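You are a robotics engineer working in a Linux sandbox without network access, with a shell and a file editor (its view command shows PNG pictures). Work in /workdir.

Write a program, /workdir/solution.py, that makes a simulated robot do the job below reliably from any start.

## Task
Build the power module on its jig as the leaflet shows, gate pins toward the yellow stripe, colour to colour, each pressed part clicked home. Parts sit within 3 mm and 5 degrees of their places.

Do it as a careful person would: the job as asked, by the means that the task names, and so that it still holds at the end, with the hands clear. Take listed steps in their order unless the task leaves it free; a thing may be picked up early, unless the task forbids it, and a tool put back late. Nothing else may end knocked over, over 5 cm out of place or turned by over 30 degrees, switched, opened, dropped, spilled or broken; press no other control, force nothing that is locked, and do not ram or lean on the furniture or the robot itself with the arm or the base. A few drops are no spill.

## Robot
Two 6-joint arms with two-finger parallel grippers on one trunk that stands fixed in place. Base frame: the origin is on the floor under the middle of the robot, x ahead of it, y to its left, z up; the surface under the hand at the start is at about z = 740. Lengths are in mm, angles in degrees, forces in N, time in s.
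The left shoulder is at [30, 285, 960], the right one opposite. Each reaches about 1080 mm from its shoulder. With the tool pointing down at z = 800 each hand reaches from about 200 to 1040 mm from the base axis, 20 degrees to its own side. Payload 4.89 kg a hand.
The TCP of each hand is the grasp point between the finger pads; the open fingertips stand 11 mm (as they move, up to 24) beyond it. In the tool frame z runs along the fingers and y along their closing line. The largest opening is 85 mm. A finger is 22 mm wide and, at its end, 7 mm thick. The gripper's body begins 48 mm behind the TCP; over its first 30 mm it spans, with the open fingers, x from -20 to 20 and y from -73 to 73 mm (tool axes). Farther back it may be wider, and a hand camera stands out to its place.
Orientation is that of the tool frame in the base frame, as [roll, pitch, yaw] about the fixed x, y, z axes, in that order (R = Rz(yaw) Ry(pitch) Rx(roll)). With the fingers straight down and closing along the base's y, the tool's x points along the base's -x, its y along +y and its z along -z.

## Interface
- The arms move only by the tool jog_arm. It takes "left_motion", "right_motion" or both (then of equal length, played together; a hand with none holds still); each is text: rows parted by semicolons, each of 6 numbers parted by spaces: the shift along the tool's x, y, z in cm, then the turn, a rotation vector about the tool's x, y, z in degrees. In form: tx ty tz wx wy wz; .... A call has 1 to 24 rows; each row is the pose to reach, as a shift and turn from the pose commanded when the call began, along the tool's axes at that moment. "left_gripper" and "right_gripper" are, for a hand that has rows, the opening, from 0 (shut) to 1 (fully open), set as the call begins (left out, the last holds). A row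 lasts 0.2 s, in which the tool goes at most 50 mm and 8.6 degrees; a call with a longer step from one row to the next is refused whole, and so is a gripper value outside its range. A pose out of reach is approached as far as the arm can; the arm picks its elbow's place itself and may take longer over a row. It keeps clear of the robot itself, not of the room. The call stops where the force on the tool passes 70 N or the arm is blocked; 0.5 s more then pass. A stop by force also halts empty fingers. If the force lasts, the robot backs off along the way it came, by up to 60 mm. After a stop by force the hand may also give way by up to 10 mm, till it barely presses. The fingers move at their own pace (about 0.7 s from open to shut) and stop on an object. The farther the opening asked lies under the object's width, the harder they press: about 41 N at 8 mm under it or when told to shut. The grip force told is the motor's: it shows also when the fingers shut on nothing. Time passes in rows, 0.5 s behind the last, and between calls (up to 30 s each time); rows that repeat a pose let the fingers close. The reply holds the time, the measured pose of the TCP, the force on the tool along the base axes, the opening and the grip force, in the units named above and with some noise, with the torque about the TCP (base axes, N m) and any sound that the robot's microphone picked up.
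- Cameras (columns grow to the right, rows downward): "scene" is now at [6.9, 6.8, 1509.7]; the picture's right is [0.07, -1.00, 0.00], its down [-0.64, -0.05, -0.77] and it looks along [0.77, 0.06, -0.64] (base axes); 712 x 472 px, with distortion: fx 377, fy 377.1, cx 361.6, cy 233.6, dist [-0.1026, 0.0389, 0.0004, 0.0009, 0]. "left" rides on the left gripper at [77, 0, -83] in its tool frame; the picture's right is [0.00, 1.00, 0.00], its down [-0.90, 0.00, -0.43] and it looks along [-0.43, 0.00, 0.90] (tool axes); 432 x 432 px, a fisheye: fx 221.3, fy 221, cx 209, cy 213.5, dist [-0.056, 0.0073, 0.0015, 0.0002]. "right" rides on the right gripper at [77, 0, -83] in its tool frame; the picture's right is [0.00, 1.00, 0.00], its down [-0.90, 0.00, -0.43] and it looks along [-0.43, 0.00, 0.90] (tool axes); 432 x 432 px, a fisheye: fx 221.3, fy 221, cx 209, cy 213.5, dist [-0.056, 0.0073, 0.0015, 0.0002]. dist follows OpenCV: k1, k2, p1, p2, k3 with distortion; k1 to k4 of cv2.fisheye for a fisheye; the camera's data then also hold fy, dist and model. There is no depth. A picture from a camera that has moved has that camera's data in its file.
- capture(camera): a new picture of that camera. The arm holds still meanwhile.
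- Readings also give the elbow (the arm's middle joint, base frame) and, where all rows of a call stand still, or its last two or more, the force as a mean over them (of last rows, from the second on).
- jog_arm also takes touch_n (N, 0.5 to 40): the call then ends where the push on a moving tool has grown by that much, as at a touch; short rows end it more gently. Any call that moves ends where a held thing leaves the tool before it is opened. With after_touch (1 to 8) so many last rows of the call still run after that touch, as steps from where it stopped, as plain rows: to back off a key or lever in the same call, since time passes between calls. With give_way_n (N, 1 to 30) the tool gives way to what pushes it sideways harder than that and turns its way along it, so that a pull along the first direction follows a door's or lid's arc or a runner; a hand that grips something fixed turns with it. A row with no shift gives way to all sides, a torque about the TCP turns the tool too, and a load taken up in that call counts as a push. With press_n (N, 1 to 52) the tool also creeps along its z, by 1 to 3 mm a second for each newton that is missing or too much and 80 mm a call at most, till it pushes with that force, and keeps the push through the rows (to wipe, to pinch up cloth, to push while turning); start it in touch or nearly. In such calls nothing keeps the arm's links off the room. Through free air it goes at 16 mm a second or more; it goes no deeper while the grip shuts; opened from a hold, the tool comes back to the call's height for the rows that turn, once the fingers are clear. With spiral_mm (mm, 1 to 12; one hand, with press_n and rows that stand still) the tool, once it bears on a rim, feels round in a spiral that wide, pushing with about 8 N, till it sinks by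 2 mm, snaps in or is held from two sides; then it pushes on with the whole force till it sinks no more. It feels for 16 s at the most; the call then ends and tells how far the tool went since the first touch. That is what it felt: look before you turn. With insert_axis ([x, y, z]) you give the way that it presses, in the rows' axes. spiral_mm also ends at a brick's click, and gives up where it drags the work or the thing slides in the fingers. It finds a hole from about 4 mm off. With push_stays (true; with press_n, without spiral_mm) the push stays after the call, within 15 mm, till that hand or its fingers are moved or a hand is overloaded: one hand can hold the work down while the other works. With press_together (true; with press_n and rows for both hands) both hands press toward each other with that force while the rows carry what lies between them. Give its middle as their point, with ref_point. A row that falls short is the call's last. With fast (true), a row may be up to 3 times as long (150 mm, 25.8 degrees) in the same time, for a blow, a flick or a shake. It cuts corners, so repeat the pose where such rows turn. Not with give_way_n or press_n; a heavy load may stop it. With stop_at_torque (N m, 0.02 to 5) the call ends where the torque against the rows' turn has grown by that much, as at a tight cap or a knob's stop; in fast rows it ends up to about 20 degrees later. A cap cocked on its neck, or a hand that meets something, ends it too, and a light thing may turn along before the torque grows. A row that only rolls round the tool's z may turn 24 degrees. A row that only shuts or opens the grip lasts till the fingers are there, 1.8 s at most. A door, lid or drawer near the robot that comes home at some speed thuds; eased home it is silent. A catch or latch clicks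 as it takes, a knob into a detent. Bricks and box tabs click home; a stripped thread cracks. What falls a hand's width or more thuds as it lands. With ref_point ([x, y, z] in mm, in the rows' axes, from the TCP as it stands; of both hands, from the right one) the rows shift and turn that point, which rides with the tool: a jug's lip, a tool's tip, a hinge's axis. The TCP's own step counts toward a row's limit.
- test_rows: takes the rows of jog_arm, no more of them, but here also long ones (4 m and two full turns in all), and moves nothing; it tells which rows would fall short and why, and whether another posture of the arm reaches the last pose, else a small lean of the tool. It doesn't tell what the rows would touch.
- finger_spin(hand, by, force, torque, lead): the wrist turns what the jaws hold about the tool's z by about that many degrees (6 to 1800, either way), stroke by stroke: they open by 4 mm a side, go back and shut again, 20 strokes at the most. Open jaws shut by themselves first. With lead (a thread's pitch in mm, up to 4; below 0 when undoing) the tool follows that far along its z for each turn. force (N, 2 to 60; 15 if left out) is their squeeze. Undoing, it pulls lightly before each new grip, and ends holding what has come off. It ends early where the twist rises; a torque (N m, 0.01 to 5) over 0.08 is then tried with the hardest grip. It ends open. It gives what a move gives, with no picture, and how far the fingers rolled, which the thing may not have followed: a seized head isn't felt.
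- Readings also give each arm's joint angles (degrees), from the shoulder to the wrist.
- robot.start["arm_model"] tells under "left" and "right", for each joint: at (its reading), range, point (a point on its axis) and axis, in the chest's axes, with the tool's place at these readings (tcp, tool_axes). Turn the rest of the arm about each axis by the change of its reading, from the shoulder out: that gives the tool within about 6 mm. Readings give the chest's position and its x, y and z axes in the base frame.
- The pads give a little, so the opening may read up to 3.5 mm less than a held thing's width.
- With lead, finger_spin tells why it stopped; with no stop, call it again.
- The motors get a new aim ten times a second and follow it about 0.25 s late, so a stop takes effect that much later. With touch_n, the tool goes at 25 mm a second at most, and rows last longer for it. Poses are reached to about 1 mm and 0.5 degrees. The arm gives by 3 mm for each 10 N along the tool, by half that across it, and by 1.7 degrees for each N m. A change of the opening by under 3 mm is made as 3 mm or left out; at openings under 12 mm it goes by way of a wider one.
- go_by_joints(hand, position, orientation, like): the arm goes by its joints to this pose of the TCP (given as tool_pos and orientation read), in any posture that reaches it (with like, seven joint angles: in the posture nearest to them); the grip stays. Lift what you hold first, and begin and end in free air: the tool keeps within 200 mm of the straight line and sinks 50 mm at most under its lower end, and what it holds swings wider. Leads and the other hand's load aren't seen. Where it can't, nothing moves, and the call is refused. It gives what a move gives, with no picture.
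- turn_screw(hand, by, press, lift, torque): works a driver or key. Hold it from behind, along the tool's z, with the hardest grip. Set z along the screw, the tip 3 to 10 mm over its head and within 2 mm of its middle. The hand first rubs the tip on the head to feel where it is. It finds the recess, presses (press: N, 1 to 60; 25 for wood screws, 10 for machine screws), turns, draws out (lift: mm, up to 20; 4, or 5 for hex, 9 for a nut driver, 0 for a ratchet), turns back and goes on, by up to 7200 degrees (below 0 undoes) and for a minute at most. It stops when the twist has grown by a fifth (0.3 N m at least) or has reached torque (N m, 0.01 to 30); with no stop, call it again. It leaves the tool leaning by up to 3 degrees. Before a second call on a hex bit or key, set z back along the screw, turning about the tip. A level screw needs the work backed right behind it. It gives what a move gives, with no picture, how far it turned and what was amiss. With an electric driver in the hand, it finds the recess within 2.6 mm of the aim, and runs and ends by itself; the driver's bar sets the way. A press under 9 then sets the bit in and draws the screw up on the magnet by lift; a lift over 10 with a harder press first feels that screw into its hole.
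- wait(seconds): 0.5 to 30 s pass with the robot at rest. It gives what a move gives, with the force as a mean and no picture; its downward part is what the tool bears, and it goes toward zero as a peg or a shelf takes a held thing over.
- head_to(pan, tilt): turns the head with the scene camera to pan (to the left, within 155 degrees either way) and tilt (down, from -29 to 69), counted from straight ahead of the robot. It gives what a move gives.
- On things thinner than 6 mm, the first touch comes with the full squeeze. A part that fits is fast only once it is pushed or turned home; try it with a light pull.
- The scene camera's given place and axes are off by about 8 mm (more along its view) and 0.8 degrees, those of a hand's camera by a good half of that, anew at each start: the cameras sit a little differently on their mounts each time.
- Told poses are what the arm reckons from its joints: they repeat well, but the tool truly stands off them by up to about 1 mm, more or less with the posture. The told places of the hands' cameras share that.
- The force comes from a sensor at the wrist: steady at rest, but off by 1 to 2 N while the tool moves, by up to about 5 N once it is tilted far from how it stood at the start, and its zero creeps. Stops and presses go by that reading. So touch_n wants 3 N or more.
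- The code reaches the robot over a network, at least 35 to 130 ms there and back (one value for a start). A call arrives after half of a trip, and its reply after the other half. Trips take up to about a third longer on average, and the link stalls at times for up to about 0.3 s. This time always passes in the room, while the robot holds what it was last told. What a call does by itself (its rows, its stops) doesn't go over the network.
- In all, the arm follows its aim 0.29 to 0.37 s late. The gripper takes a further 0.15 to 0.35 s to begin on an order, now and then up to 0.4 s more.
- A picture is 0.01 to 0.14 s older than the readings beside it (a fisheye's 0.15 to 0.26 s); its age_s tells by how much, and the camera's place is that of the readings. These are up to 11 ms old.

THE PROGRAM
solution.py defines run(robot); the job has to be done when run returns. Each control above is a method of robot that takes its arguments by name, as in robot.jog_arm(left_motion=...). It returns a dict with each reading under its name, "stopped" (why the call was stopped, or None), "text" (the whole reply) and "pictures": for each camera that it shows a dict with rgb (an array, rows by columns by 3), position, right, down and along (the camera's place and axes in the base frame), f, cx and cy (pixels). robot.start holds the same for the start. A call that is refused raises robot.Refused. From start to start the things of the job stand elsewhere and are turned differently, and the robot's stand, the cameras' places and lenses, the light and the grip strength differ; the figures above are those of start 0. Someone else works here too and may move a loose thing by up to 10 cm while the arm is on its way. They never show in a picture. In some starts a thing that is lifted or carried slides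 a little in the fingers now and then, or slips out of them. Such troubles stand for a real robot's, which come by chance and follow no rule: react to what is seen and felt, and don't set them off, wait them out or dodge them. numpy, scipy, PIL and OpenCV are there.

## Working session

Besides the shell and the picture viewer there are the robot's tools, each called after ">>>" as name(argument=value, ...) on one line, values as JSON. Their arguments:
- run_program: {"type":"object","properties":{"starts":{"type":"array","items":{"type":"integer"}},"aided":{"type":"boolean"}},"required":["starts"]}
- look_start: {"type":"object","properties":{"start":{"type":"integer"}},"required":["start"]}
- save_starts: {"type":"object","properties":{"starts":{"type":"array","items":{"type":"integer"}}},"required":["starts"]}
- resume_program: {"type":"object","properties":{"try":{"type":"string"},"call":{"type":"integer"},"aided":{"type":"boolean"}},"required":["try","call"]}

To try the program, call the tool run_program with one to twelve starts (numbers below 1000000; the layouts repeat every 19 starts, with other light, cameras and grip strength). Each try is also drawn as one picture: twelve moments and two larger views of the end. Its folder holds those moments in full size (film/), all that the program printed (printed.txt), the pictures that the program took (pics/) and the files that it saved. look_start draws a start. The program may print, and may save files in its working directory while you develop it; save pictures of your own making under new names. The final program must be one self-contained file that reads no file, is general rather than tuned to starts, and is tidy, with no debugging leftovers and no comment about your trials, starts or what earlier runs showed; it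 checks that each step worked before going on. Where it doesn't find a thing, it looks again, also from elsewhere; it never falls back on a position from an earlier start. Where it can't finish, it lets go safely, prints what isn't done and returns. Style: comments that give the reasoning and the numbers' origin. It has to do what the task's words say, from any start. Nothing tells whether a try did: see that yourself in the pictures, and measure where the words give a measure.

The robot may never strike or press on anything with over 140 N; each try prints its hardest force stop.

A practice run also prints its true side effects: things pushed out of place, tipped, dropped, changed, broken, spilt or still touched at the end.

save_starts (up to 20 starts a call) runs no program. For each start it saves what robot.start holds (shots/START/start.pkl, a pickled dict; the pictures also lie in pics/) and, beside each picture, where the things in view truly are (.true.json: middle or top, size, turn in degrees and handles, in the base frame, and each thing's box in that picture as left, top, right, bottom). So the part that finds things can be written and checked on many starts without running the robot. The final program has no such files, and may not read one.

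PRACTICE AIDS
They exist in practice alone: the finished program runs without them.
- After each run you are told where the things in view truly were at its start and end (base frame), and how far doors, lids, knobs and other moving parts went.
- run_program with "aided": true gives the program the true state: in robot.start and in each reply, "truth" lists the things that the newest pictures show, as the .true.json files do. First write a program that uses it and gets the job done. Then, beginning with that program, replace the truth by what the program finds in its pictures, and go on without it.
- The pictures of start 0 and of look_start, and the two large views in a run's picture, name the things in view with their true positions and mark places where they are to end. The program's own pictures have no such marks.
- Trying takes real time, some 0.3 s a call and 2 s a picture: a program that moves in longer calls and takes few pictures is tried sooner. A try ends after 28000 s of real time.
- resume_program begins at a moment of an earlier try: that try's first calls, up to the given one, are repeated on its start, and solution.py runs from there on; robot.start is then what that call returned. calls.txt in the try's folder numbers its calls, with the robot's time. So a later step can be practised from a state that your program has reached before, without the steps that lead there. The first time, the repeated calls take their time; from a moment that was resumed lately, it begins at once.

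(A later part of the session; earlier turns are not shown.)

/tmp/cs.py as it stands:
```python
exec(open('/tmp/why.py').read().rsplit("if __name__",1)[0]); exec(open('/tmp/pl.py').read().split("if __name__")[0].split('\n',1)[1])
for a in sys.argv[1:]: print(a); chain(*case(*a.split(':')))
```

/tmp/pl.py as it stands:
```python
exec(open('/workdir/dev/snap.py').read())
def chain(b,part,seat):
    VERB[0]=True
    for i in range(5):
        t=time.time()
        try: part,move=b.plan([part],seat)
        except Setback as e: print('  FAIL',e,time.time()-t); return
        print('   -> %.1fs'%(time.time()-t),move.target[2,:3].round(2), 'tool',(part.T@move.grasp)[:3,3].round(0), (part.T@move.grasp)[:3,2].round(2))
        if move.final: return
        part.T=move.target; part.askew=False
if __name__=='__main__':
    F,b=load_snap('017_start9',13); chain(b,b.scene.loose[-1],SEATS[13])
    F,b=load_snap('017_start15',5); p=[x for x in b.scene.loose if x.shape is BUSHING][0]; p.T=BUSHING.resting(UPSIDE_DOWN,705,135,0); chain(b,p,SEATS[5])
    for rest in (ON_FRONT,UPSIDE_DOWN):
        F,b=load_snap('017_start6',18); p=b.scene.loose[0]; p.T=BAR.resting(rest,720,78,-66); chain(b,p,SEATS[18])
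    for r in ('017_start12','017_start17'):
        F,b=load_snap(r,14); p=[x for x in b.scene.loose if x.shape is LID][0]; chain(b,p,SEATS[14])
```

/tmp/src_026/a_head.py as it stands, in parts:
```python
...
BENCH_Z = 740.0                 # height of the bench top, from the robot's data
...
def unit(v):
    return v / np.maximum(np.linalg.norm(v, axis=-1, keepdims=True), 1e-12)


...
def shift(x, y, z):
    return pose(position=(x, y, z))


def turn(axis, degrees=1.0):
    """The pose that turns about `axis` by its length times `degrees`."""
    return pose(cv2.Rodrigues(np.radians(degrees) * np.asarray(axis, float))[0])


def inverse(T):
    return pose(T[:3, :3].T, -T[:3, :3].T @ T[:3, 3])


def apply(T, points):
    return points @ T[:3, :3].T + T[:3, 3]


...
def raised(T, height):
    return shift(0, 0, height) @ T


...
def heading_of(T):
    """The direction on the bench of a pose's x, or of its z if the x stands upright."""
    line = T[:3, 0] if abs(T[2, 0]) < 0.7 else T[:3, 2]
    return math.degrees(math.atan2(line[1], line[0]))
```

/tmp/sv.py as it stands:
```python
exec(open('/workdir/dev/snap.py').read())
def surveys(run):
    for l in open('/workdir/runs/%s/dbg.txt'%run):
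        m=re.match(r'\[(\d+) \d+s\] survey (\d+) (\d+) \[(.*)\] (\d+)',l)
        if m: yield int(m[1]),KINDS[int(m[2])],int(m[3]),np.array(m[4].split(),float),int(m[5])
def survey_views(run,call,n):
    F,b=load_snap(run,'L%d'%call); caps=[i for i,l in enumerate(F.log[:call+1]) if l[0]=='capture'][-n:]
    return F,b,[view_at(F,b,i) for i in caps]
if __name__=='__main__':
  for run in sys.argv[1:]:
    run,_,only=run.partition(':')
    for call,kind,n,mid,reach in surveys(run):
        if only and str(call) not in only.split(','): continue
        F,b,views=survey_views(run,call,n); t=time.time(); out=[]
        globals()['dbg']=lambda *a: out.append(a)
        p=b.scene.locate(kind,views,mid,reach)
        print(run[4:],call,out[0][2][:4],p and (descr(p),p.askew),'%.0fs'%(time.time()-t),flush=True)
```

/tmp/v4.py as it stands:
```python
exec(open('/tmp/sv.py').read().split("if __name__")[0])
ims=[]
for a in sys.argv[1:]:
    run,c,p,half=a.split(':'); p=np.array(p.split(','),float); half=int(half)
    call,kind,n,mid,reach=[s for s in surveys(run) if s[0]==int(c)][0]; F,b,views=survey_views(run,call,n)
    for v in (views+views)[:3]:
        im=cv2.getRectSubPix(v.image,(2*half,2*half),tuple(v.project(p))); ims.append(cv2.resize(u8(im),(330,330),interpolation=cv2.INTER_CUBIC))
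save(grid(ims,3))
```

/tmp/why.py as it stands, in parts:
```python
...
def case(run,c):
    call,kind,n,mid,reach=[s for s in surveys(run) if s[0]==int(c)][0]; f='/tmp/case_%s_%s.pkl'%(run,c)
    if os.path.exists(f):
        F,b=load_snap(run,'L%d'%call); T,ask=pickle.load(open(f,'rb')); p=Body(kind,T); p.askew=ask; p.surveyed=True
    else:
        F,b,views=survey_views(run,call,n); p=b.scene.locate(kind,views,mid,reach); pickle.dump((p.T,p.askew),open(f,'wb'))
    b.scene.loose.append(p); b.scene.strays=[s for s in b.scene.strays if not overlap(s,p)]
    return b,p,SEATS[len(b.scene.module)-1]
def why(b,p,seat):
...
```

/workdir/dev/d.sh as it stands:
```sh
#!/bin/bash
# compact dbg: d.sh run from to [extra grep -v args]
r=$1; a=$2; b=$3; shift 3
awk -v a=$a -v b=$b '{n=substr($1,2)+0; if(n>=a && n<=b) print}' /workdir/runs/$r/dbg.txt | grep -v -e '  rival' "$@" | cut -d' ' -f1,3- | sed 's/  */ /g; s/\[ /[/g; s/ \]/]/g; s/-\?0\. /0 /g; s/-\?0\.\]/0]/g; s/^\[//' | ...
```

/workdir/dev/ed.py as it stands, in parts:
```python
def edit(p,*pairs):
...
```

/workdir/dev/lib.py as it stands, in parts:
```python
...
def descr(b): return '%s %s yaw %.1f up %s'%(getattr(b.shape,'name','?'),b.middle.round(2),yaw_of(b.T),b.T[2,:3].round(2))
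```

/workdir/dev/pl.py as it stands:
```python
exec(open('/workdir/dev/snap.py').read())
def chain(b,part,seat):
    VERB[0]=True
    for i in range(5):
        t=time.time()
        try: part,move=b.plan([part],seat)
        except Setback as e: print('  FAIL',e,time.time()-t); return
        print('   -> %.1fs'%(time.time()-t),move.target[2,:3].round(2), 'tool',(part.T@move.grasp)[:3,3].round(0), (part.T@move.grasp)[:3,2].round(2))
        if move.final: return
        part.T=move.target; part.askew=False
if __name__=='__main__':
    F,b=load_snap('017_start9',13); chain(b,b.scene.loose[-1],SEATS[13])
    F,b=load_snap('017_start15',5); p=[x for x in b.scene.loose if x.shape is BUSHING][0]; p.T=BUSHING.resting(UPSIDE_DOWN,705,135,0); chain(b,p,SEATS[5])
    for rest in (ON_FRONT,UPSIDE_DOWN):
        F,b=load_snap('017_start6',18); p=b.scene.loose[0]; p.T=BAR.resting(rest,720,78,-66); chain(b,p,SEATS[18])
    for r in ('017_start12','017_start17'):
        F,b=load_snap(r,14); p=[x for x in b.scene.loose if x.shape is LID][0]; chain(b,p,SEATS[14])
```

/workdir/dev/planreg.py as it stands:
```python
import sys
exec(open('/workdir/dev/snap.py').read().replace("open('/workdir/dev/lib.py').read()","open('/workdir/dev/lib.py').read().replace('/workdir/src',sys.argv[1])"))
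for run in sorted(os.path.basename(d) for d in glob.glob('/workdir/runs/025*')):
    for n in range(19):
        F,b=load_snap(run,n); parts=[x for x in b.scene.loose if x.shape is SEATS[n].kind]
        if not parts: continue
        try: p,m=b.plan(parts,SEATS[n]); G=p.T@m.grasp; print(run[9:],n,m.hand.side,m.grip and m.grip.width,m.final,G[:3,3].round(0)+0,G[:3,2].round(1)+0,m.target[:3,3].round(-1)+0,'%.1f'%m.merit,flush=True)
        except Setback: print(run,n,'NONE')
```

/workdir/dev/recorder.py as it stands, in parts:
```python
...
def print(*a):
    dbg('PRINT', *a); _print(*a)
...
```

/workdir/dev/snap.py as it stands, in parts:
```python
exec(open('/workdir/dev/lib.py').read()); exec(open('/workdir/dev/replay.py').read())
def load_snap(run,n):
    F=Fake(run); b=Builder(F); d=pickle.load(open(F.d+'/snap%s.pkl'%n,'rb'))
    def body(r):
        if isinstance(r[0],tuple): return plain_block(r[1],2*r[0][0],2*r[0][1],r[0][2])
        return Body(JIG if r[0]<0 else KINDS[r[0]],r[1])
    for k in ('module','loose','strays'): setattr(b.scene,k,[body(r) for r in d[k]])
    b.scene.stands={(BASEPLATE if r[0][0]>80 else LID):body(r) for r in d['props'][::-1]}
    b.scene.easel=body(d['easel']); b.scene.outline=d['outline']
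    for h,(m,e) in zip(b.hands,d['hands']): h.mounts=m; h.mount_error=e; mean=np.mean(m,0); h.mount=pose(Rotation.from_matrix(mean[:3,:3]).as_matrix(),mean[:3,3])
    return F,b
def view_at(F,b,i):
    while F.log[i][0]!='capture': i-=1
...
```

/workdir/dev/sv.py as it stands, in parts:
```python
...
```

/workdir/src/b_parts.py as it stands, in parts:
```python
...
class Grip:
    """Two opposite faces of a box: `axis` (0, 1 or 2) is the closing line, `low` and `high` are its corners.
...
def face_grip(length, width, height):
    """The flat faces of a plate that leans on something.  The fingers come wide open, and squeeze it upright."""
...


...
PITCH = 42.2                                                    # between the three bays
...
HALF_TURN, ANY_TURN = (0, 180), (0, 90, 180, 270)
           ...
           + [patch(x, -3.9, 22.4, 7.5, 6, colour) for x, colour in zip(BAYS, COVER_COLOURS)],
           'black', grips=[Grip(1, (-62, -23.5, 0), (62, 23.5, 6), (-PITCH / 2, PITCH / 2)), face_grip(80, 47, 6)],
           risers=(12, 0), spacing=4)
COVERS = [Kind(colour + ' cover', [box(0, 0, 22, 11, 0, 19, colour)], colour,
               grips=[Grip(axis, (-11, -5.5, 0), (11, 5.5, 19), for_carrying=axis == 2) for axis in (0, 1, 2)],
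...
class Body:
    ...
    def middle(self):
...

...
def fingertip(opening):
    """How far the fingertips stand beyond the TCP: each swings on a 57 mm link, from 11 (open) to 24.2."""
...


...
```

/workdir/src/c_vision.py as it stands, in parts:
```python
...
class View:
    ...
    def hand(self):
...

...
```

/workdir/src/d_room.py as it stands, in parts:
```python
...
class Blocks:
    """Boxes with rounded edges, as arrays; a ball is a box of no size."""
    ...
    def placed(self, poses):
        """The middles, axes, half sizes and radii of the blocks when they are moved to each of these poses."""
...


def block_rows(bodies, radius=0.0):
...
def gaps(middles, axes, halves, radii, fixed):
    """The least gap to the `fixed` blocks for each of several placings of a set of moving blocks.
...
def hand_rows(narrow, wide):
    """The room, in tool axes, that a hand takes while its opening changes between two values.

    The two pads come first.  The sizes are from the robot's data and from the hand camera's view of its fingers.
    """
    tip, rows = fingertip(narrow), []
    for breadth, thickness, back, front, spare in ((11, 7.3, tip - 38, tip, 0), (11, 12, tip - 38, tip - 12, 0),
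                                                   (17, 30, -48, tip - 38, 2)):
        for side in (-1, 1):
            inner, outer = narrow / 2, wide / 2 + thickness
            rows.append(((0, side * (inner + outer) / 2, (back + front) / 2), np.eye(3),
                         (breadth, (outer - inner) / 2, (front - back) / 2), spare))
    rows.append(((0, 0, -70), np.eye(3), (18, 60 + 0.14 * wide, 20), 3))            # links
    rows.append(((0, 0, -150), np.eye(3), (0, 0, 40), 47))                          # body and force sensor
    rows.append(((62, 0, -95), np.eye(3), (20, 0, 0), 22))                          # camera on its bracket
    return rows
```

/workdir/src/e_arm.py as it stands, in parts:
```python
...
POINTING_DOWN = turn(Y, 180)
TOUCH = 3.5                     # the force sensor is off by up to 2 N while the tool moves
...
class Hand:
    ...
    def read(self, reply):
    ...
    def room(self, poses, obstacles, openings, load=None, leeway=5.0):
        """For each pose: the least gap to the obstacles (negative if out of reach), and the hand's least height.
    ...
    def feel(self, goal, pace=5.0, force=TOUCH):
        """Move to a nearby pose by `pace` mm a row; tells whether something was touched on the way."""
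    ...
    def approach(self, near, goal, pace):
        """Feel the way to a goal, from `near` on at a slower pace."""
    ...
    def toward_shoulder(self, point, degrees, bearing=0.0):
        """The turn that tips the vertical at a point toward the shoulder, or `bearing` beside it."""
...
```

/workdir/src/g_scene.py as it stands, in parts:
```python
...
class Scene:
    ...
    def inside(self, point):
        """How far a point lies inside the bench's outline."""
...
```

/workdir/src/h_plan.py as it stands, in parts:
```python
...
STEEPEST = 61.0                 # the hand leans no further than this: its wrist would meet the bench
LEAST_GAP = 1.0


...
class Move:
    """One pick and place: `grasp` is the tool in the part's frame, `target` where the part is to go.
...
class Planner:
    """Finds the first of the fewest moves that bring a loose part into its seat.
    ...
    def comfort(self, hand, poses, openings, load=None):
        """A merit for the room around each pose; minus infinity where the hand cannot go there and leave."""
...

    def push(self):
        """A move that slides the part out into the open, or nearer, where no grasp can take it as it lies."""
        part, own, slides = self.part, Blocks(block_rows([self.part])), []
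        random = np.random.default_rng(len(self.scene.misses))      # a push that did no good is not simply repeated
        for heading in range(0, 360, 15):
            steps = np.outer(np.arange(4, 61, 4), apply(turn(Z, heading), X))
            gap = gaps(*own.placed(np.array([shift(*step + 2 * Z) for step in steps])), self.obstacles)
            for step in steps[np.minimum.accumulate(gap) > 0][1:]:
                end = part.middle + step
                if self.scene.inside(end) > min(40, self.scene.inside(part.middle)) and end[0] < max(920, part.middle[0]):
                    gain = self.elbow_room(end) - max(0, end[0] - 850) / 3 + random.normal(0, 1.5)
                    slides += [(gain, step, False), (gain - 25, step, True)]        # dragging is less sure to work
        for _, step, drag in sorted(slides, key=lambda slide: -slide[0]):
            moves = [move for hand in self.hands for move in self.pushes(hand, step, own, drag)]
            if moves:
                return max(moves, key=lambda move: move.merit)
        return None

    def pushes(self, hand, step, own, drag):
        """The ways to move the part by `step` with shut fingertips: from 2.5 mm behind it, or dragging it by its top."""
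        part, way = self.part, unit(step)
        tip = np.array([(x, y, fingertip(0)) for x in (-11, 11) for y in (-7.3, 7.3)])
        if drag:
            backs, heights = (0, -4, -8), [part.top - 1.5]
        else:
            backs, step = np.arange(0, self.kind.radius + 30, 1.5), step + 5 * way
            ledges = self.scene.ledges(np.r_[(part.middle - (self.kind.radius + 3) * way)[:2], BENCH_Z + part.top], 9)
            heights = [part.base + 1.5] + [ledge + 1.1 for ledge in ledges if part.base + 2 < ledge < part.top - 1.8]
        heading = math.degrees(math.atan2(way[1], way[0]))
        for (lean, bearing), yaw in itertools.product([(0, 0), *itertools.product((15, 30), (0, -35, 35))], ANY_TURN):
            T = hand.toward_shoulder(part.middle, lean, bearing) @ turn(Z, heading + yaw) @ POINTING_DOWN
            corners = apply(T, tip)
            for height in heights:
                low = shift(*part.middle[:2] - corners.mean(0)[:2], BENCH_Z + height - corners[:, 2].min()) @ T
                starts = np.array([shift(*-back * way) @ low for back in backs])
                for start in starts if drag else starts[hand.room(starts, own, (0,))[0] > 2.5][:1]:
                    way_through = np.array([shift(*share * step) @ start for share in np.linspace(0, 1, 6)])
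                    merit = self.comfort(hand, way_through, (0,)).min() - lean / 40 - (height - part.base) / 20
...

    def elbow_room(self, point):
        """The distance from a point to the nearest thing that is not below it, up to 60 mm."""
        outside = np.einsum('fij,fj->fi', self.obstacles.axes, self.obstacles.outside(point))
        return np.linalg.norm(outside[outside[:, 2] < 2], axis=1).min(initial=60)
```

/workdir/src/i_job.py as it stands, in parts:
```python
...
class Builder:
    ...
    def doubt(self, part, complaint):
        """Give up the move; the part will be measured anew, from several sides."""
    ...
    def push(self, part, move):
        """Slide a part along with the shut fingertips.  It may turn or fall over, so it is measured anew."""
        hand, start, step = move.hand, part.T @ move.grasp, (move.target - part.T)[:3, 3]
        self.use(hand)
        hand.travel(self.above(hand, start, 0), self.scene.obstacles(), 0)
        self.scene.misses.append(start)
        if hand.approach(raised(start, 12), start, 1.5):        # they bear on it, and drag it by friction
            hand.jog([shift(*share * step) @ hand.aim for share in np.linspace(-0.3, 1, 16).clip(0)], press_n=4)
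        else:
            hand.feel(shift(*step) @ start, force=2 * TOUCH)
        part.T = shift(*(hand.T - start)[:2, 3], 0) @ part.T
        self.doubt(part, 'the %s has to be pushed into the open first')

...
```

```bash
cd /workdir; rm -rf /tmp/src_031; cp -r src /tmp/src_031; python3 - <<'E'
exec(open('dev/ed.py').read())
edit('src/d_room.py',("(11, 12, tip - 38, tip - 12, 0)","(11, 12.5, tip - 38, tip - 6, 0)"),
("""    The two pads come first.  The sizes are from the robot's data and from the hand camera's view of its fingers.
""","""    The two pads come first.  The sizes are from the robot's data and from measuring the fingers: 6 mm behind its
    tip, each is nearly twice as thick.
"""))
edit('src/h_plan.py',(("    def push(self):","    def elbow_room"),'''    def push(self):
        """A move that slides the part out into the open, or nearer, where no grasp can take it as it lies."""
        part, scene, own, slides = self.part, self.scene, Blocks(block_rows([self.part])), []
        random = np.random.default_rng(len(scene.misses))       # a push that did no good is not simply repeated
        for heading in range(0, 360, 15):
            steps = np.outer(np.arange(4, 61, 4), apply(turn(Z, heading), X))
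            gap = gaps(*own.placed(np.array([shift(*step + 2 * Z) for step in steps])), self.obstacles)
            for end in part.middle + steps[np.minimum.accumulate(gap) > 0][1::2]:
                if scene.inside(end) > min(40, scene.inside(part.middle)) and end[0] < max(920, part.middle[0]):
                    slides.append((self.elbow_room(end) - max(0, end[0] - 850) / 3 + random.normal(0, 1.5), end))
        for _, end in sorted(slides, key=lambda slide: -slide[0]):
            moves = [move for hand in self.hands for move in self.pushes(hand, end - part.middle, own)]
            if moves:
                return max(moves, key=lambda move: move.merit)
        return None

    def pushes(self, hand, step, own):
        """The ways for a hand to put its shut fingertips 2.5 mm behind the part, low down, and push it by `step`."""
        part, way = self.part, unit(step)
        step = step + 4 * way
        tip = np.array([(x, y, fingertip(0)) for x in (-11, 11) for y in (-7.3, 7.3)])
        ledges = self.scene.ledges(np.r_[(part.middle - (self.kind.radius + 3) * way)[:2], BENCH_Z + part.top], 9)
        heights = [part.base + 1.5] + [ledge + 1.1 for ledge in ledges if part.base + 2 < ledge < part.top - 1.8]
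        heading = math.degrees(math.atan2(way[1], way[0]))
        for (lean, bearing), yaw in itertools.product([(0, 0), *itertools.product((15, 30), (0, -35, 35))], ANY_TURN):
            T = hand.toward_shoulder(part.middle, lean, bearing) @ turn(Z, heading + yaw) @ POINTING_DOWN
            corners = apply(T, tip)
            for height in heights:
                low = shift(*part.middle[:2] - corners.mean(0)[:2], BENCH_Z + height - corners[:, 2].min()) @ T
                starts = np.array([shift(*-back * way) @ low for back in np.arange(0, self.kind.radius + 30, 1.5)])
                for start in starts[hand.room(starts, own, (0,))[0] > 2.5][:1]:
                    way_through = np.array([shift(*share * step) @ start for share in np.linspace(0, 1, 6)])
                    merit = self.comfort(hand, way_through, (0,)).min() - lean / 40 - (height - part.base) / 20
                    if np.isfinite(merit):
                        yield Move(hand, None, 0, inverse(part.T) @ start, shift(*step) @ part.T, merit)

'''))
edit('src/i_job.py',(("        if hand.approach(raised(start, 12), start, 1.5):","        self.doubt(part, 'the %s has to be pushed"),'''        if not hand.approach(raised(start, 12), start, 2.5):
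            hand.feel(move.target @ move.grasp, force=2 * TOUCH)
            part.T = shift(*(hand.T - start)[:2, 3], 0) @ part.T
'''),("        hand, start, step = move.hand, part.T @ move.grasp, (move.target - part.T)[:3, 3]\n","        hand, start = move.hand, part.T @ move.grasp\n"))
E
cat dev/ed.py; grep -n "def push" -A14 src/i_job.py; grep -n "def elbow_room" -B4 -A3 src/h_plan.py
export OMP_NUM_THREADS=1 OPENBLAS_NUM_THREADS=1; python3 dev/planreg.py /tmp/src_026 > /tmp/pr_a.txt 2>&1 & python3 dev/planreg.py /workdir/src > /tmp/pr_b.txt 2>&1; wait; wc -l /tmp/pr_[ab].txt; diff <(sed 's/ [-0-9.]*$//' /tmp/pr_a.txt) <(sed 's/ [-0-9.]*$//' /tmp/pr_b.txt) | grep '^[<>]' | sed 's/  */ /g' | sort -k2,3 -s | head -60
```

```text
def edit(p,*pairs):
    p='/workdir/'+p; s=open(p).read()
    for a,b in pairs:
        if isinstance(a,tuple):
            i=s.index(a[0]); j=s.index(a[1],i) if a[1] else len(s); s=s[:i]+b+s[j:]
        else:
            assert s.count(a)==1,(p,a,s.count(a)); s=s.replace(a,b)
    open(p,'w').write(s)
207:    def push(self, part, move):
208-        """Slide a part along with the shut fingertips.  It may turn or fall over, so it is measured anew."""
209-        hand, start = move.hand, part.T @ move.grasp
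210-        self.use(hand)
211-        hand.travel(self.above(hand, start, 0), self.scene.obstacles(), 0)
212-        self.scene.misses.append(start)
213-        if not hand.approach(raised(start, 12), start, 2.5):
214-            hand.feel(move.target @ move.grasp, force=2 * TOUCH)
215-            part.T = shift(*(hand.T - start)[:2, 3], 0) @ part.T
216-        self.doubt(part, 'the %s has to be pushed into the open first')
217-
218-    def set_down(self, move, target):
219-        hand, scene = move.hand, self.scene
220-        goal = target @ inverse(hand.load.T)
221-        hand.travel(self.above(hand, goal, hand.opening), scene.obstacles())
283-                    merit = self.comfort(hand, way_through, (0,)).min() - lean / 40 - (height - part.base) / 20
284-                    if np.isfinite(merit):
285-                        yield Move(hand, None, 0, inverse(part.T) @ start, shift(*step) @ part.T, merit)
286-
287:    def elbow_room(self, point):
288-        """The distance from a point to the nearest thing that is not below it, up to 60 mm."""
289-        outside = np.einsum('fij,fj->fi', self.obstacles.axes, self.obstacles.outside(point))
290-        return np.linalg.norm(outside[outside[:, 2] < 2], axis=1).min(initial=60)
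  209 /tmp/pr_a.txt
  209 /tmp/pr_b.txt
  418 total
< 23 17 right 22.0 False [ 827. -408. 764.] [ 0.5 0.6 -0.6] [ 760. -260. 740.]
> 23 17 right 22.0 False [ 827. -408. 765.] [ 0.4 0.6 -0.7] [ 760. -260. 740.]
< 23 4 left 18.0 False [ 748. -132. 765.] [ 0. 0. -1.] [710. -10. 750.]
> 23 4 left 18.0 False [ 748. -132. 769.] [ 0. 0. -1.] [710. -10. 750.]
< 26 15 right 19.0 False [895. -64. 767.] [ 0.1 -0.1 -1. ] [710. 20. 750.]
> 26 15 right 19.0 False [893. -63. 767.] [ 0.1 -0.1 -1. ] [700. 10. 750.]
< 27 17 left 22.0 False [764. 127. 764.] [ 0.4 0.7 -0.6] [750. 130. 740.]
> 27 17 left 22.0 False [764. 127. 765.] [ 0.3 0.6 -0.7] [750. 130. 740.]
< 27 5 right 13.8 False [879. -50. 767.] [ 0.1 0.1 -1. ] [760. -50. 750.]
> 27 5 right 13.8 False [878. -51. 766.] [ 0. 0. -1.] [750. -60. 750.]
< 29 10 right 18.0 True [ 880. -164. 776.] [ 0. 0. -1.] [880. -20. 770.]
> 29 10 right 8.0 True [ 886. -164. 780.] [ 0. 0. -1.] [880. -20. 770.]
< 29 5 left 18.0 False [790. 99. 767.] [ 0.1 0.1 -1. ] [760. 80. 750.]
> 29 5 right 18.0 False [788. 97. 767.] [ 0.2 0.2 -1. ] [750. 90. 750.]
< 30 16 right 22.0 False [ 708. -273. 764.] [ 0.7 0.3 -0.6] [ 740. -230. 740.]
> 30 16 right 22.0 False [ 708. -273. 765.] [ 0.6 0.3 -0.7] [ 740. -230. 740.]
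< 30 5 right 13.8 False [737. -57. 767.] [ 0.1 0.1 -1. ] [700. -20. 750.]
> 30 5 right 13.8 False [736. -60. 766.] [ 0. 0. -1.] [700. -10. 750.]
< 32 9 left 18.0 True [ 710. -166. 776.] [ 0. 0. -1.] [820. 120. 770.]
> 32 9 left 18.0 True [ 708. -163. 776.] [ 0. 0. -1.] [820. 120. 770.]
< 33 15 right 22.0 False [ 955. -140. 767.] [ 0.3 -0.1 -1. ] [ 760. -130. 750.]
> 33 15 right 19.0 False [ 960. -145. 767.] [ 0.1 0.3 -1. ] [ 770. -140. 750.]
< 33 5 right 13.8 False [736. 147. 767.] [ 0.1 -0.1 -1. ] [710. 100. 750.]
> 33 5 right 13.8 False [736. 146. 766.] [ 0. 0. -1.] [710. 100. 750.]
< 35 3 left 13.8 False [904. 66. 767.] [ 0. -0.1 -1. ] [700. 80. 750.]
> 35 3 left 13.8 False [904. 65. 767.] [ 0. -0.1 -1. ] [700. 80. 750.]
< 35 5 left 13.8 False [920. 185. 766.] [ 0. 0. -1.] [700. 100. 750.]
> 35 5 left 13.8 False [920. 185. 766.] [ 0. 0. -1.] [710. 110. 750.]
< 37 10 right 8.0 True [817. -81. 780.] [ 0. 0. -1.] [870. -20. 770.]
> 37 10 right 8.0 True [830. -77. 780.] [ 0. 0. -1.] [870. -20. 770.]
< 37 17 right 22.0 False [1007. -368. 768.] [ 0.2 -0.3 -0.9] [ 770. -130. 750.]
> 37 17 right 22.0 False [1007. -368. 768.] [ 0.2 -0.3 -0.9] [ 760. -120. 750.]
< 37 5 right 18.0 False [945. -60. 767.] [ 0.3 0. -1. ] [760. -30. 750.]
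> 37 5 right 18.0 False [943. -60. 767.] [ 0.3 0. -1. ] [760. -30. 750.]
```

```bash
cd /workdir; for a in "47 515 530" "48 995 1011" "46 636 650" "49 86 100"; do set -- $a; echo "-- $1"; dev/d.sh 026_start$1 $2 $3 -e found -e '  dropped' -e stray -e located -e grasp -e survey; done; python3 /tmp/cs.py 026_start47:536 026_start48:1017 2>&1 | tail -20 | cut -c1-170
```

```text
-- 47
520 INJECT over [0 6.2 85.7]
520 PRINT dropped lid on purpose
530 -> 1.13 True [892.05 -49.52 749.] -97.38
530 plan push right [892.05 -49.52 749.] [7.73 2.07 0] 30.0
-- 48
996 hover fit True [1.44 1.22] 1.92 [929.65 -346.54 746.]
1002 INJECT over [0 -22.9 85.1]
1002 PRINT dropped shorting bar on purpose
1011 -> 1.42 True [863.73 21.69 790.5] -97.35
-- 46
641 INJECT over [42.2 -22.9 61.]
641 PRINT dropped header on purpose
-- 49
91 INJECT any [0 0 58.7]
91 PRINT dropped frame on purpose
100 -> 0.52 True [631.22 -21.75 778.57] -89.59
026_start47:536
Traceback (most recent call last):
  File "/tmp/cs.py", line 2, in <module>
    for a in sys.argv[1:]: print(a); chain(*case(*a.split(':')))
                                            ~~~~^^^^^^^^^^^^^^^
  File "<string>", line 4, in case
IndexError: list index out of range
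```

```bash
cd /workdir; python3 /tmp/cs.py 026_start47:530 026_start48:1011 2>&1 | tail -20 | sed 's/  */ /g' | cut -c1-150;  dev/d.sh 026_start49 100 140 -e found -e '  dropped' -e stray -e located -e grasp; python3 dev/mkresume.py 026_start47 521 L530
```

```text
 -> 0.8s [-0.01 -0.29 0.96] tool [ 851. -121. 764.] [ 0. 0. -1.]
plan push left [910.05 -18.34 749. ] [ 8.49 -8.49 0. ] 15.0
 -> 0.4s [-0.01 -0.29 0.96] tool [873. 21. 777.] [ 0.12 -0.23 -0.97]
plan push right [918.54 -26.83 749. ] [-10.39 6. 0. ] 15.0
 -> 1.0s [-0.01 -0.29 0.96] tool [953. -53. 767.] [ 0.24 0.11 -0.97]
plan push left [908.14 -20.83 749. ] [11.59 -3.11 0. ] 15.0
 -> 0.4s [-0.01 -0.29 0.96] tool [866. -12. 778.] [ 0.26 0.03 -0.97]
plan push right [919.73 -23.94 749. ] [-8.49 8.49 0. ] 15.0
 -> 1.1s [-0.01 -0.29 0.96] tool [953. -66. 767.] [ 0.24 0.11 -0.97]
026_start48:1011
located shorting bar [1.42 1.42 1.41 1.33 1.31 1.27] [863.73 21.68 790.5 ] [0. 1. 0.]
 -> 1.42 True [863.73 21.68 790.5 ] -97.35
plan shorting bar stops 3 right w 12.0 lean 0.0 0.0 to [ 754.8 -163. 745.5] merit 0.07 192
 -> 5.8s [0. 1. 0.] tool [856. -35. 810.] [-0. 0. -1.]
plan shorting bar stops 2 right w 12.0 lean 45.0 45.0 to [ 766. -160. 794.5] merit 3.07 79
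 -> 0.8s [-1. 0. 0.] tool [ 770. -177. 766.] [-0.35 0.61 -0.71]
plan shorting bar stops 1 left w 11.0 lean 45.0 45.0 to [ 760. -160. 740.] merit 3.03 19
 -> 0.1s [0. 0. 1.] tool [ 740. -160. 815.] [ 0.71 -0. -0.71]
plan shorting bar stops 0 left w 11.0 lean 0.0 0.0 to [847.8 50.1 788. ] merit 2.05 2
 -> 0.0s [0. 0. 1.] tool [ 760. -160. 767.] [ 0. 0. -1.]
100 survey 0 3 [820.14 0.54 798.4] 110
100 -> 0.52 True [631.22 -21.75 778.57] -89.59
107 survey 0 3 [631.22 -21.75 778.57] 30
120 survey 0 3 [819.84 70.65 740] 80
128 survey 0 3 [820.37 -69.35 740] 80
128 -> 0.7 True [625.43 19.45 770.98] -89.41
135 survey 0 3 [625.43 19.45 770.98] 30
2198 solution.py
```

>>> resume_program(try="026_start47", call=521)

```text
start 47: the program ran to its end; ended at 1662 s after 233 calls; force stops 0; side effects: pm lid is still touched; picture: runs/032_start47/film.png
truly, at the start (base frame, mm): module baseplate middle [928.0, 373.0, 754.0], turned -61.0 degrees; case frame middle [760.0, 313.0, 749.0], turned -80.0 degrees; die substrate middle [669.0, 277.0, 758.0], turned 15.0 degrees; die substrate middle [930.0, 522.0, 758.0], turned -161.0 degrees; die substrate middle [734.0, 82.0, 758.0], turned 14.0 degrees; corner bushing middle [699.0, -38.0, 747.0], turned 131.0 degrees; corner bushing middle [652.0, 404.0, 747.0], turned 89.0 degrees; corner bushing middle [861.0, 222.0, 747.0], turned -105.0 degrees; corner bushing middle [639.0, 9.0, 747.0], turned 89.0 degrees; gate pin header middle [660.0, 194.0, 743.0], turned 51.0 degrees; gate pin header middle [703.0, 24.0, 743.0], turned -92.0 degrees; red supply terminal middle [660.0, -113.0, 759.0], turned -78.0 degrees; blue supply terminal middle [800.0, -79.0, 759.0], turned -74.0 degrees; module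 lid middle [926.0, -215.0, 755.0], turned -92.0 degrees; orange lug cover middle [862.0, -155.0, 745.0], turned -162.0 degrees; green lug cover middle [791.0, -147.0, 745.0], turned 79.0 degrees
truly, at the end (base frame, mm): case frame middle [820.0, 50.0, 770.0], turned -90.0 degrees; die substrate middle [825.0, 50.0, 781.0], turned -90.0 degrees; die substrate middle [824.0, 8.0, 781.0], turned -90.0 degrees; die substrate middle [825.0, 92.0, 781.0], turned -90.0 degrees; corner bushing middle [836.0, 138.0, 772.0], turned 34.0 degrees; corner bushing middle [836.0, -38.0, 772.0], turned 144.0 degrees; corner bushing middle [804.0, 138.0, 772.0], turned -25.0 degrees; corner bushing middle [804.0, -38.0, 772.0], turned 154.0 degrees; gate pin header middle [797.0, 50.0, 782.0], turned -90.0 degrees; gate pin header middle [797.0, 8.0, 782.0], turned -90.0 degrees; gate pin header middle [797.0, 92.0, 782.0], turned 90.0 degrees; red supply terminal middle [825.0, 118.0, 788.0], turned 90.0 degrees; blue supply terminal middle [825.0, -18.0, 788.0], turned 90.0 degrees; module lid middle [921.0, 31.0, 743.0], turned -105.0 degrees; orange lug cover middle [862.0, -155.0, 745.0], turned -162.0 degrees; green lug cover middle [791.0, -147.0, 745.0], turned 79.0 degrees
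the lid has to be pushed into the open first
the lid has to be pushed into the open first
the lid has to be pushed into the open first
the lid has to be pushed into the open first
the lid has to be pushed into the open first
the lid has to be pushed into the open first
the lid has to be pushed into the open first
the lid has to be pushed into the open first
the lid has to be pushed into the open first
the lid has to be pushed into the open first
the lid has to be pushed into the open first
the lid has to be pushed into the open first
the lid has to be pushed into the open first
the lid has to be pushed into the open first
the lid has to be pushed into the open first
the lid has to be pushed into the open first
dead end the lid could not be fitted
```

```bash
cd /workdir; dev/d.sh 032_start47 0 235 -e found -e '  dropped' -e stray -e survey -e located -e PRINT | head -24; L=$(grep survey runs/032_start47/dbg.txt | tail -1 | sed 's/\[\([0-9]*\) .*/\1/'); python3 /tmp/v4.py 032_start47:$L:920,20,750:150; python3 /tmp/why.py 032_start47:$L; python3 - <<'E'
exec(open('/workdir/dev/snap.py').read())
F,b=load_snap('026_start47',14); print(b.scene.easel.T[:3,3],heading_of(b.scene.easel.T))
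E
```

```text
0 ===== 14 lid
19 -> 0.68 False [891.74 -51.12 743.] 82.21
26 -> 1.14 True [892.42 -49.57 750.19] -97.43
26 plan push right [892.42 -49.57 750.19] [18. 31.18 0] 0.0
39 -> 1.23 False [906.52 -27.62 743.] -96.56
39 plan push right [906.52 -27.62 743.] [13.46 50.23 0] 0.0
52 -> 1.34 False [923.34 8.58 743.] -104.92
52 plan push right [923.34 8.58 743.] [-6. 10.39 0] 15.0
66 -> 1.34 False [923.18 8.43 743.] -104.98
66 plan push right [923.18 8.43 743.] [-3.11 11.59 0] 15.0
81 -> 1.33 False [922.53 8.98 743.] -105.81
81 plan push left [922.53 8.98 743.] [-3.11 -11.59 0] 15.0
95 -> 1.31 False [921.16 6.09 743.] -105.0
95 plan push left [921.16 6.09 743.] [-3.11 -11.59 0] 15.0
108 -> 1.31 False [920.97 3.15 743.] -104.66
108 plan push right [920.97 3.15 743.] [-3.11 11.59 0] 15.0
120 -> 1.33 False [920.93 3.16 743.] -105.08
120 plan push right [920.93 3.16 743.] [-3.11 11.59 0] 15.0
134 -> 1.33 False [920.75 3.28 743.] -105.08
134 plan push left [920.75 3.28 743.] [-3.11 -11.59 0] 15.0
148 -> 1.31 False [919.44 0.22 743.] -104.35
148 plan push left [919.44 0.22 743.] [-3.11 -11.59 0] 15.0
161 -> 1.29 False [919.03 -3.14 743.] -104.23
161 plan push right [919.03 -3.14 743.] [0 60 0] 30.0
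lid [922.1  33.  743. ] [0. 0. 1.] strays []
 grip 0 rest 0 True left 2096 reach 0 best gap 10.5 / in reach -9.0 comf 0
 grip 0 rest 0 True right 2096 reach 124 best gap 10.5 / in reach 7.2 comf 76
[1026.27   48.    731.87] 0.0
```

View /tmp/a.png

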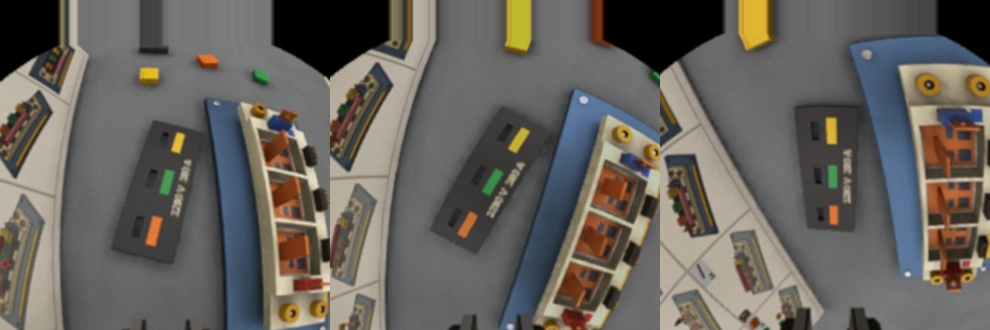

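```bash
cd /workdir; python3 - <<'E'
exec(open('dev/ed.py').read())
edit('src/h_plan.py',("""                if scene.inside(end) > min(40, scene.inside(part.middle)) and end[0] < max(920, part.middle[0]):
                    slides.append((self.elbow_room(end) - max(0, end[0] - 850) / 3 + random.normal(0, 1.5), end))
""","""                if scene.inside(end) > min(40, scene.inside(part.middle)):
                    beyond = min(math.dist(end[:2], hand.shoulder[:2]) for hand in self.hands) - EASY_REACH
                    slides.append((self.elbow_room(end) - max(0, beyond) + random.normal(0, 1.5), end))
"""),("LEAST_GAP = 1.0\n","""EASY_REACH = 890.0              # an upright hand gets 920 mm from its shoulder, with the arm at full stretch
LEAST_GAP = 1.0
"""))
E
python3 dev/mkresume.py 026_start47 521 L530
```

```text
2200 solution.py
```

>>> resume_program(try="026_start47", call=521)

```text
start 47: the program ran to its end; ended at 1359 s after 138 calls; force stops 0; side effects: none; picture: runs/033_start47/film.png
truly, at the start (base frame, mm): module baseplate middle [928.0, 373.0, 754.0], turned -61.0 degrees; case frame middle [760.0, 313.0, 749.0], turned -80.0 degrees; die substrate middle [669.0, 277.0, 758.0], turned 15.0 degrees; die substrate middle [930.0, 522.0, 758.0], turned -161.0 degrees; die substrate middle [734.0, 82.0, 758.0], turned 14.0 degrees; corner bushing middle [699.0, -38.0, 747.0], turned 131.0 degrees; corner bushing middle [652.0, 404.0, 747.0], turned 89.0 degrees; corner bushing middle [861.0, 222.0, 747.0], turned -105.0 degrees; corner bushing middle [639.0, 9.0, 747.0], turned 89.0 degrees; gate pin header middle [660.0, 194.0, 743.0], turned 51.0 degrees; gate pin header middle [703.0, 24.0, 743.0], turned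 -92.0 degrees; red supply terminal middle [660.0, -113.0, 759.0], turned -78.0 degrees; blue supply terminal middle [800.0, -79.0, 759.0], turned -74.0 degrees; module lid middle [926.0, -215.0, 755.0], turned -92.0 degrees; orange lug cover middle [862.0, -155.0, 745.0], turned -162.0 degrees; green lug cover middle [791.0, -147.0, 745.0], turned 79.0 degrees
truly, at the end (base frame, mm): module baseplate middle [820.0, 50.0, 760.0], turned 90.0 degrees; case frame middle [820.0, 50.0, 770.0], turned -90.0 degrees; die substrate middle [825.0, 50.0, 781.0], turned -90.0 degrees; die substrate middle [824.0, 8.0, 781.0], turned -90.0 degrees; die substrate middle [825.0, 92.0, 781.0], turned -90.0 degrees; corner bushing middle [836.0, 138.0, 772.0], turned 34.0 degrees; corner bushing middle [836.0, -38.0, 772.0], turned 144.0 degrees; corner bushing middle [804.0, 138.0, 772.0], turned -25.0 degrees; corner bushing middle [804.0, -38.0, 772.0], turned 154.0 degrees; gate pin header middle [797.0, 50.0, 782.0], turned -90.0 degrees; gate pin header middle [797.0, 8.0, 782.0], turned -90.0 degrees; gate pin header middle [797.0, 92.0, 782.0], turned 90.0 degrees; red supply terminal middle [825.0, 118.0, 788.0], turned 90.0 degrees; blue supply terminal middle [825.0, -18.0, 788.0], turned 90.0 degrees; module lid middle [901.0, -76.0, 743.0], turned -89.0 degrees; orange lug cover middle [862.0, -155.0, 745.0], turned -162.0 degrees
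the lid has to be pushed into the open first
no way was found to take the lid
no way was found to take the lid
no way was found to take the lid
no way was found to take the lid
no way was found to take the lid
no way was found to take the lid
no way was found to take the lid
no way was found to take the lid
no way was found to take the lid
no way was found to take the lid
no way was found to take the lid
no way was found to take the lid
no way was found to take the lid
no way was found to take the lid
no way was found to take the lid
dead end the lid could not be fitted
```

```bash
cd /workdir; dev/d.sh 033_start47 0 60 -e found -e '  dropped'  -e located -e PRINT | head -24; L=$(grep survey runs/033_start47/dbg.txt | tail -1 | sed 's/\[\([0-9]*\) .*/\1/'); echo $L; python3 /tmp/v4.py 033_start47:$L:900,-76,750:150; python3 /tmp/why.py 033_start47:$L; cat > /tmp/t.py <<E
exec(open('/tmp/why.py').read().rsplit("if __name__",1)[0])
b,p,seat=case('033_start47',$L); print([descr(x) for x in b.scene.loose+b.scene.props]); P=Planner(b.scene,b.hands,p,seat); own=Blocks(block_rows([p]))
for heading in range(0,360,30):
    steps=np.outer(np.arange(4,61,8),apply(turn(Z,heading),X))
    print(heading,gaps(*own.placed(np.array([shift(*step+2*Z) for step in steps])),P.obstacles).round(0),[len(list(P.pushes(h,steps[1],own))) for h in b.hands])
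E
python3 /tmp/t.py
```

```text
0 ===== 14 lid
8 survey 2 3 [518.9 -619.2 958.4] 110
19 survey 2 3 [820.33 120.2 740] 80
19 -> 0.68 False [891.57 -50.8 743.] 82.22
26 survey 2 3 [891.57 -50.8 743.] 30
26 -> 1.15 True [892.42 -49.74 749.73] -97.28
26 plan push left [892.42 -49.74 749.73] [0 -36. 0] 15.0
40 survey 2 3 [892.27 -85.98 749.73] 45
40 -> 1.31 False [900.26 -74.84 743.] -88.71
47 survey 2 3 [900.26 -74.84 743.] 45
47 -> 1.31 False [900.46 -74.67 743.] -88.71
54 survey 2 3 [900.46 -74.67 743.] 45
54 -> 1.3 False [900.35 -74.83 743.] -88.69
138
lid [900.4 -74.8 743. ] [0. 0. 1.] strays []
 grip 0 rest 0 True left 2096 reach 38 best gap 1.0 / in reach -1.2 comf 0
 grip 0 rest 0 True right 2096 reach 1602 best gap 1.0 / in reach 1.0 comf 0
['shorting bar [ 787.34 -430.29  746.  ] yaw 110.2 up [0. 0. 1.]', 'orange cover [ 862.06 -153.94  745.5 ] yaw -162.2 up [0. 1. 0.]', 'green cover [ 790.26 -145.54  745.5 ] yaw 78.6 up [0. 1. 0.]', 'yellow cover [ 931.85 -104.84  745.5 ] yaw 90.3 up [0. 1. 0.]', 'lid [900.42 -74.84 743.  ] yaw -88.7 up [0. 0. 1.]', '? [928.32 373.53 746.  ] yaw 118.6 up [0. 0. 1.]', '? [ 926.45 -213.19  746.  ] yaw -91.7 up [0. 0. 1.]']
0 [0. 0. 0. 0. 0. 0. 0. 0.] [0, 0]
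30 [0. 0. 0. 0. 0. 0. 0. 0.] [16, 26]
60 [0. 0. 0. 0. 0. 0. 1. 8.] [5, 6]
90 [0. 0. 0. 0. 0. 0. 0. 0.] [0, 0]
120 [0. 0. 0. 0. 0. 0. 0. 0.] [0, 0]
150 [0. 0. 0. 0. 0. 0. 0. 0.] [0, 0]
180 [0. 0. 0. 0. 0. 0. 0. 0.] [10, 23]
210 [0. 0. 0. 0. 0. 0. 0. 0.] [11, 24]
240 [0. 0. 0. 0. 0. 0. 0. 0.] [7, 15]
270 [0. 0. 0. 0. 0. 0. 0. 0.] [14, 12]
300 [0. 0. 0. 0. 0. 0. 0. 0.] [0, 0]
330 [0. 0. 0. 0. 0. 0. 0. 0.] [0, 0]
```

View /tmp/a.png

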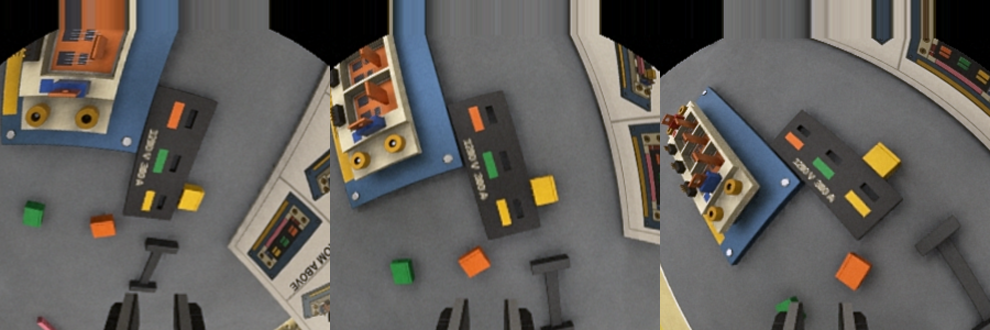

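```bash
cd /workdir; python3 - <<'E'
exec(open('dev/ed.py').read())
edit('src/h_plan.py',("""        for heading in range(0, 360, 15):
            steps = np.outer(np.arange(4, 61, 4), apply(turn(Z, heading), X))
            gap = gaps(*own.placed(np.array([shift(*step + 2 * Z) for step in steps])), self.obstacles)
""","""        core = Blocks(zip(own.middles, own.axes, np.maximum(own.halves - 2, 0), own.radii))     # it may brush past
        for heading in range(0, 360, 15):
            steps = np.outer(np.arange(4, 61, 4), apply(turn(Z, heading), X))
            gap = gaps(*core.placed(np.array([shift(*step + Z) for step in steps])), self.obstacles)
"""))
edit('src/b_parts.py',("""           'black', grips=[Grip(1, (-62, -23.5, 0), (62, 23.5, 6), (-PITCH / 2, PITCH / 2)), face_grip(80, 47, 6)],
           risers=(12, 0), spacing=4)
""","""           'black', risers=(12, 0), spacing=4,
           grips=[Grip(1, (-62, -23.5, 0), (62, 23.5, 6), (-PITCH / 2, PITCH / 2)), face_grip(80, 47, 6),
                  Grip(1, (-62, -23.5, 0), (62, 23.5, 6), (0, -40, 40, -55, 55), for_carrying=True)])
"""))
E
python3 /tmp/cs.py 033_start47:138 033_start47:26 032_start47:52 | sed 's/  */ /g' | cut -c1-150 | grep -v located; python3 dev/mkresume.py 026_start48 1003 L1011
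```

```text
033_start47:138
plan push left [900.42 -74.84 743. ] [ -3.11 -11.59 0. ] 15.0
 -> 0.3s [0. 0. 1.] tool [915. 4. 768.] [ 0.22 -0.13 -0.97]
 FAIL no way was found to take the lid 0.2860126495361328
033_start47:26
 -> 1.15 True [892.42 -49.74 749.73] -97.28
plan push left [892.42 -49.74 749.73] [ -9.32 -34.77 0. ] 15.0
 -> 0.9s [-0.01 -0.29 0.96] tool [907. 29. 767.] [ 0.23 -0.13 -0.97]
plan push right [883.1 -84.51 749.73] [ 8.49 -8.49 0. ] 15.0
 -> 0.7s [-0.01 -0.29 0.96] tool [880. -90. 785.] [ 0.14 0.22 -0.97]
plan push right [891.59 -92.99 749.73] [ -3.11 -11.59 0. ] 15.0
 -> 0.2s [-0.01 -0.29 0.96] tool [906. -15. 767.] [ 0.25 -0.06 -0.97]
plan push left [ 888.48 -104.59 749.73] [ 0. -12. 0.] 15.0
 -> 0.3s [-0.01 -0.29 0.96] tool [886. -21. 767.] [ 0.1 -0.24 -0.97]
plan push right [ 888.48 -116.59 749.73] [ 0. 12. 0.] 0.0
 -> 0.3s [-0.01 -0.29 0.96] tool [ 888. -198. 765.] [ 0. -0. -1.]
032_start47:52
 -> 1.34 False [923.34 8.58 743. ] -104.92
plan push right [923.34 8.58 743. ] [ 0. 60. 0.] 15.0
 -> 0.2s [0. 0. 1.] tool [918. -71. 768.] [ 0.23 0.12 -0.97]
plan push left [923.34 68.58 743. ] [ 0. 60. 0.] 15.0
 -> 0.2s [0. 0. 1.] tool [918. -7. 768.] [ 0.24 -0.1 -0.97]
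plan lid stops 0 left w 47.0 lean 0.0 0.0 to [826.35 50.19 779. ] merit -0.4 2
 -> 0.0s [0. 0. 1.] tool [929. 149. 763.] [ 0. 0. -1.]
2202 solution.py
```

>>> resume_program(try="026_start48", call=1003)

```text
start 48: the program ran to its end; ended at 2313 s after 91 calls; force stops 0; side effects: none; picture: runs/034_start48/film.png
truly, at the start (base frame, mm): module baseplate middle [957.0, 349.0, 754.0], turned -97.0 degrees; case frame middle [858.0, 353.0, 749.0], turned -84.0 degrees; die substrate middle [687.0, 439.0, 758.0], turned 47.0 degrees; die substrate middle [698.0, 368.0, 758.0], turned -115.0 degrees; die substrate middle [740.0, 254.0, 758.0], turned 2.0 degrees; corner bushing middle [676.0, 256.0, 747.0], turned 178.0 degrees; corner bushing middle [751.0, 102.0, 747.0], turned 49.0 degrees; corner bushing middle [798.0, 105.0, 747.0], turned 36.0 degrees; corner bushing middle [831.0, -290.0, 747.0], turned 33.0 degrees; gate pin header middle [961.0, 102.0, 743.0], turned -75.0 degrees; gate pin header middle [948.0, -419.0, 743.0], turned 169.0 degrees; gate pin header middle [786.0, 9.0, 743.0], turned 62.0 degrees; red supply terminal middle [940.0, -95.0, 759.0], turned -78.0 degrees; blue supply terminal middle [879.0, -162.0, 759.0], turned -112.0 degrees; module lid middle [1007.0, -254.0, 755.0], turned -101.0 degrees; orange lug cover middle [936.0, -166.0, 745.0], turned -20.0 degrees
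truly, at the end (base frame, mm): case frame middle [870.0, 50.0, 770.0], turned -90.0 degrees; corner bushing middle [887.0, -38.0, 772.0], turned 64.0 degrees; corner bushing middle [854.0, 138.0, 772.0], turned 30.0 degrees; corner bushing middle [855.0, -38.0, 772.0], turned -144.0 degrees; gate pin header middle [848.0, 8.0, 782.0], turned -90.0 degrees; gate pin header middle [847.0, 50.0, 782.0], turned -90.0 degrees; gate pin header middle [847.0, 92.0, 782.0], turned -90.0 degrees; red supply terminal middle [875.0, 118.0, 788.0], turned 91.0 degrees; blue supply terminal middle [875.0, -18.0, 788.0], turned 90.0 degrees; module lid middle [876.0, 50.0, 782.0], turned -90.0 degrees; orange lug cover middle [885.0, 92.0, 795.0], turned -89.0 degrees; green lug cover middle [885.0, 50.0, 795.0], turned 90.0 degrees; yellow lug cover middle [885.0, 8.0, 795.0], turned 90.0 degrees; shorting bar middle [847.0, 50.0, 794.0], turned -90.0 degrees; module leaflet middle [1147.0, 102.0, 873.0], turned -80.0 degrees; baseplate rest middle [957.0, 349.0, 746.0], turned -97.0 degrees
ok
```

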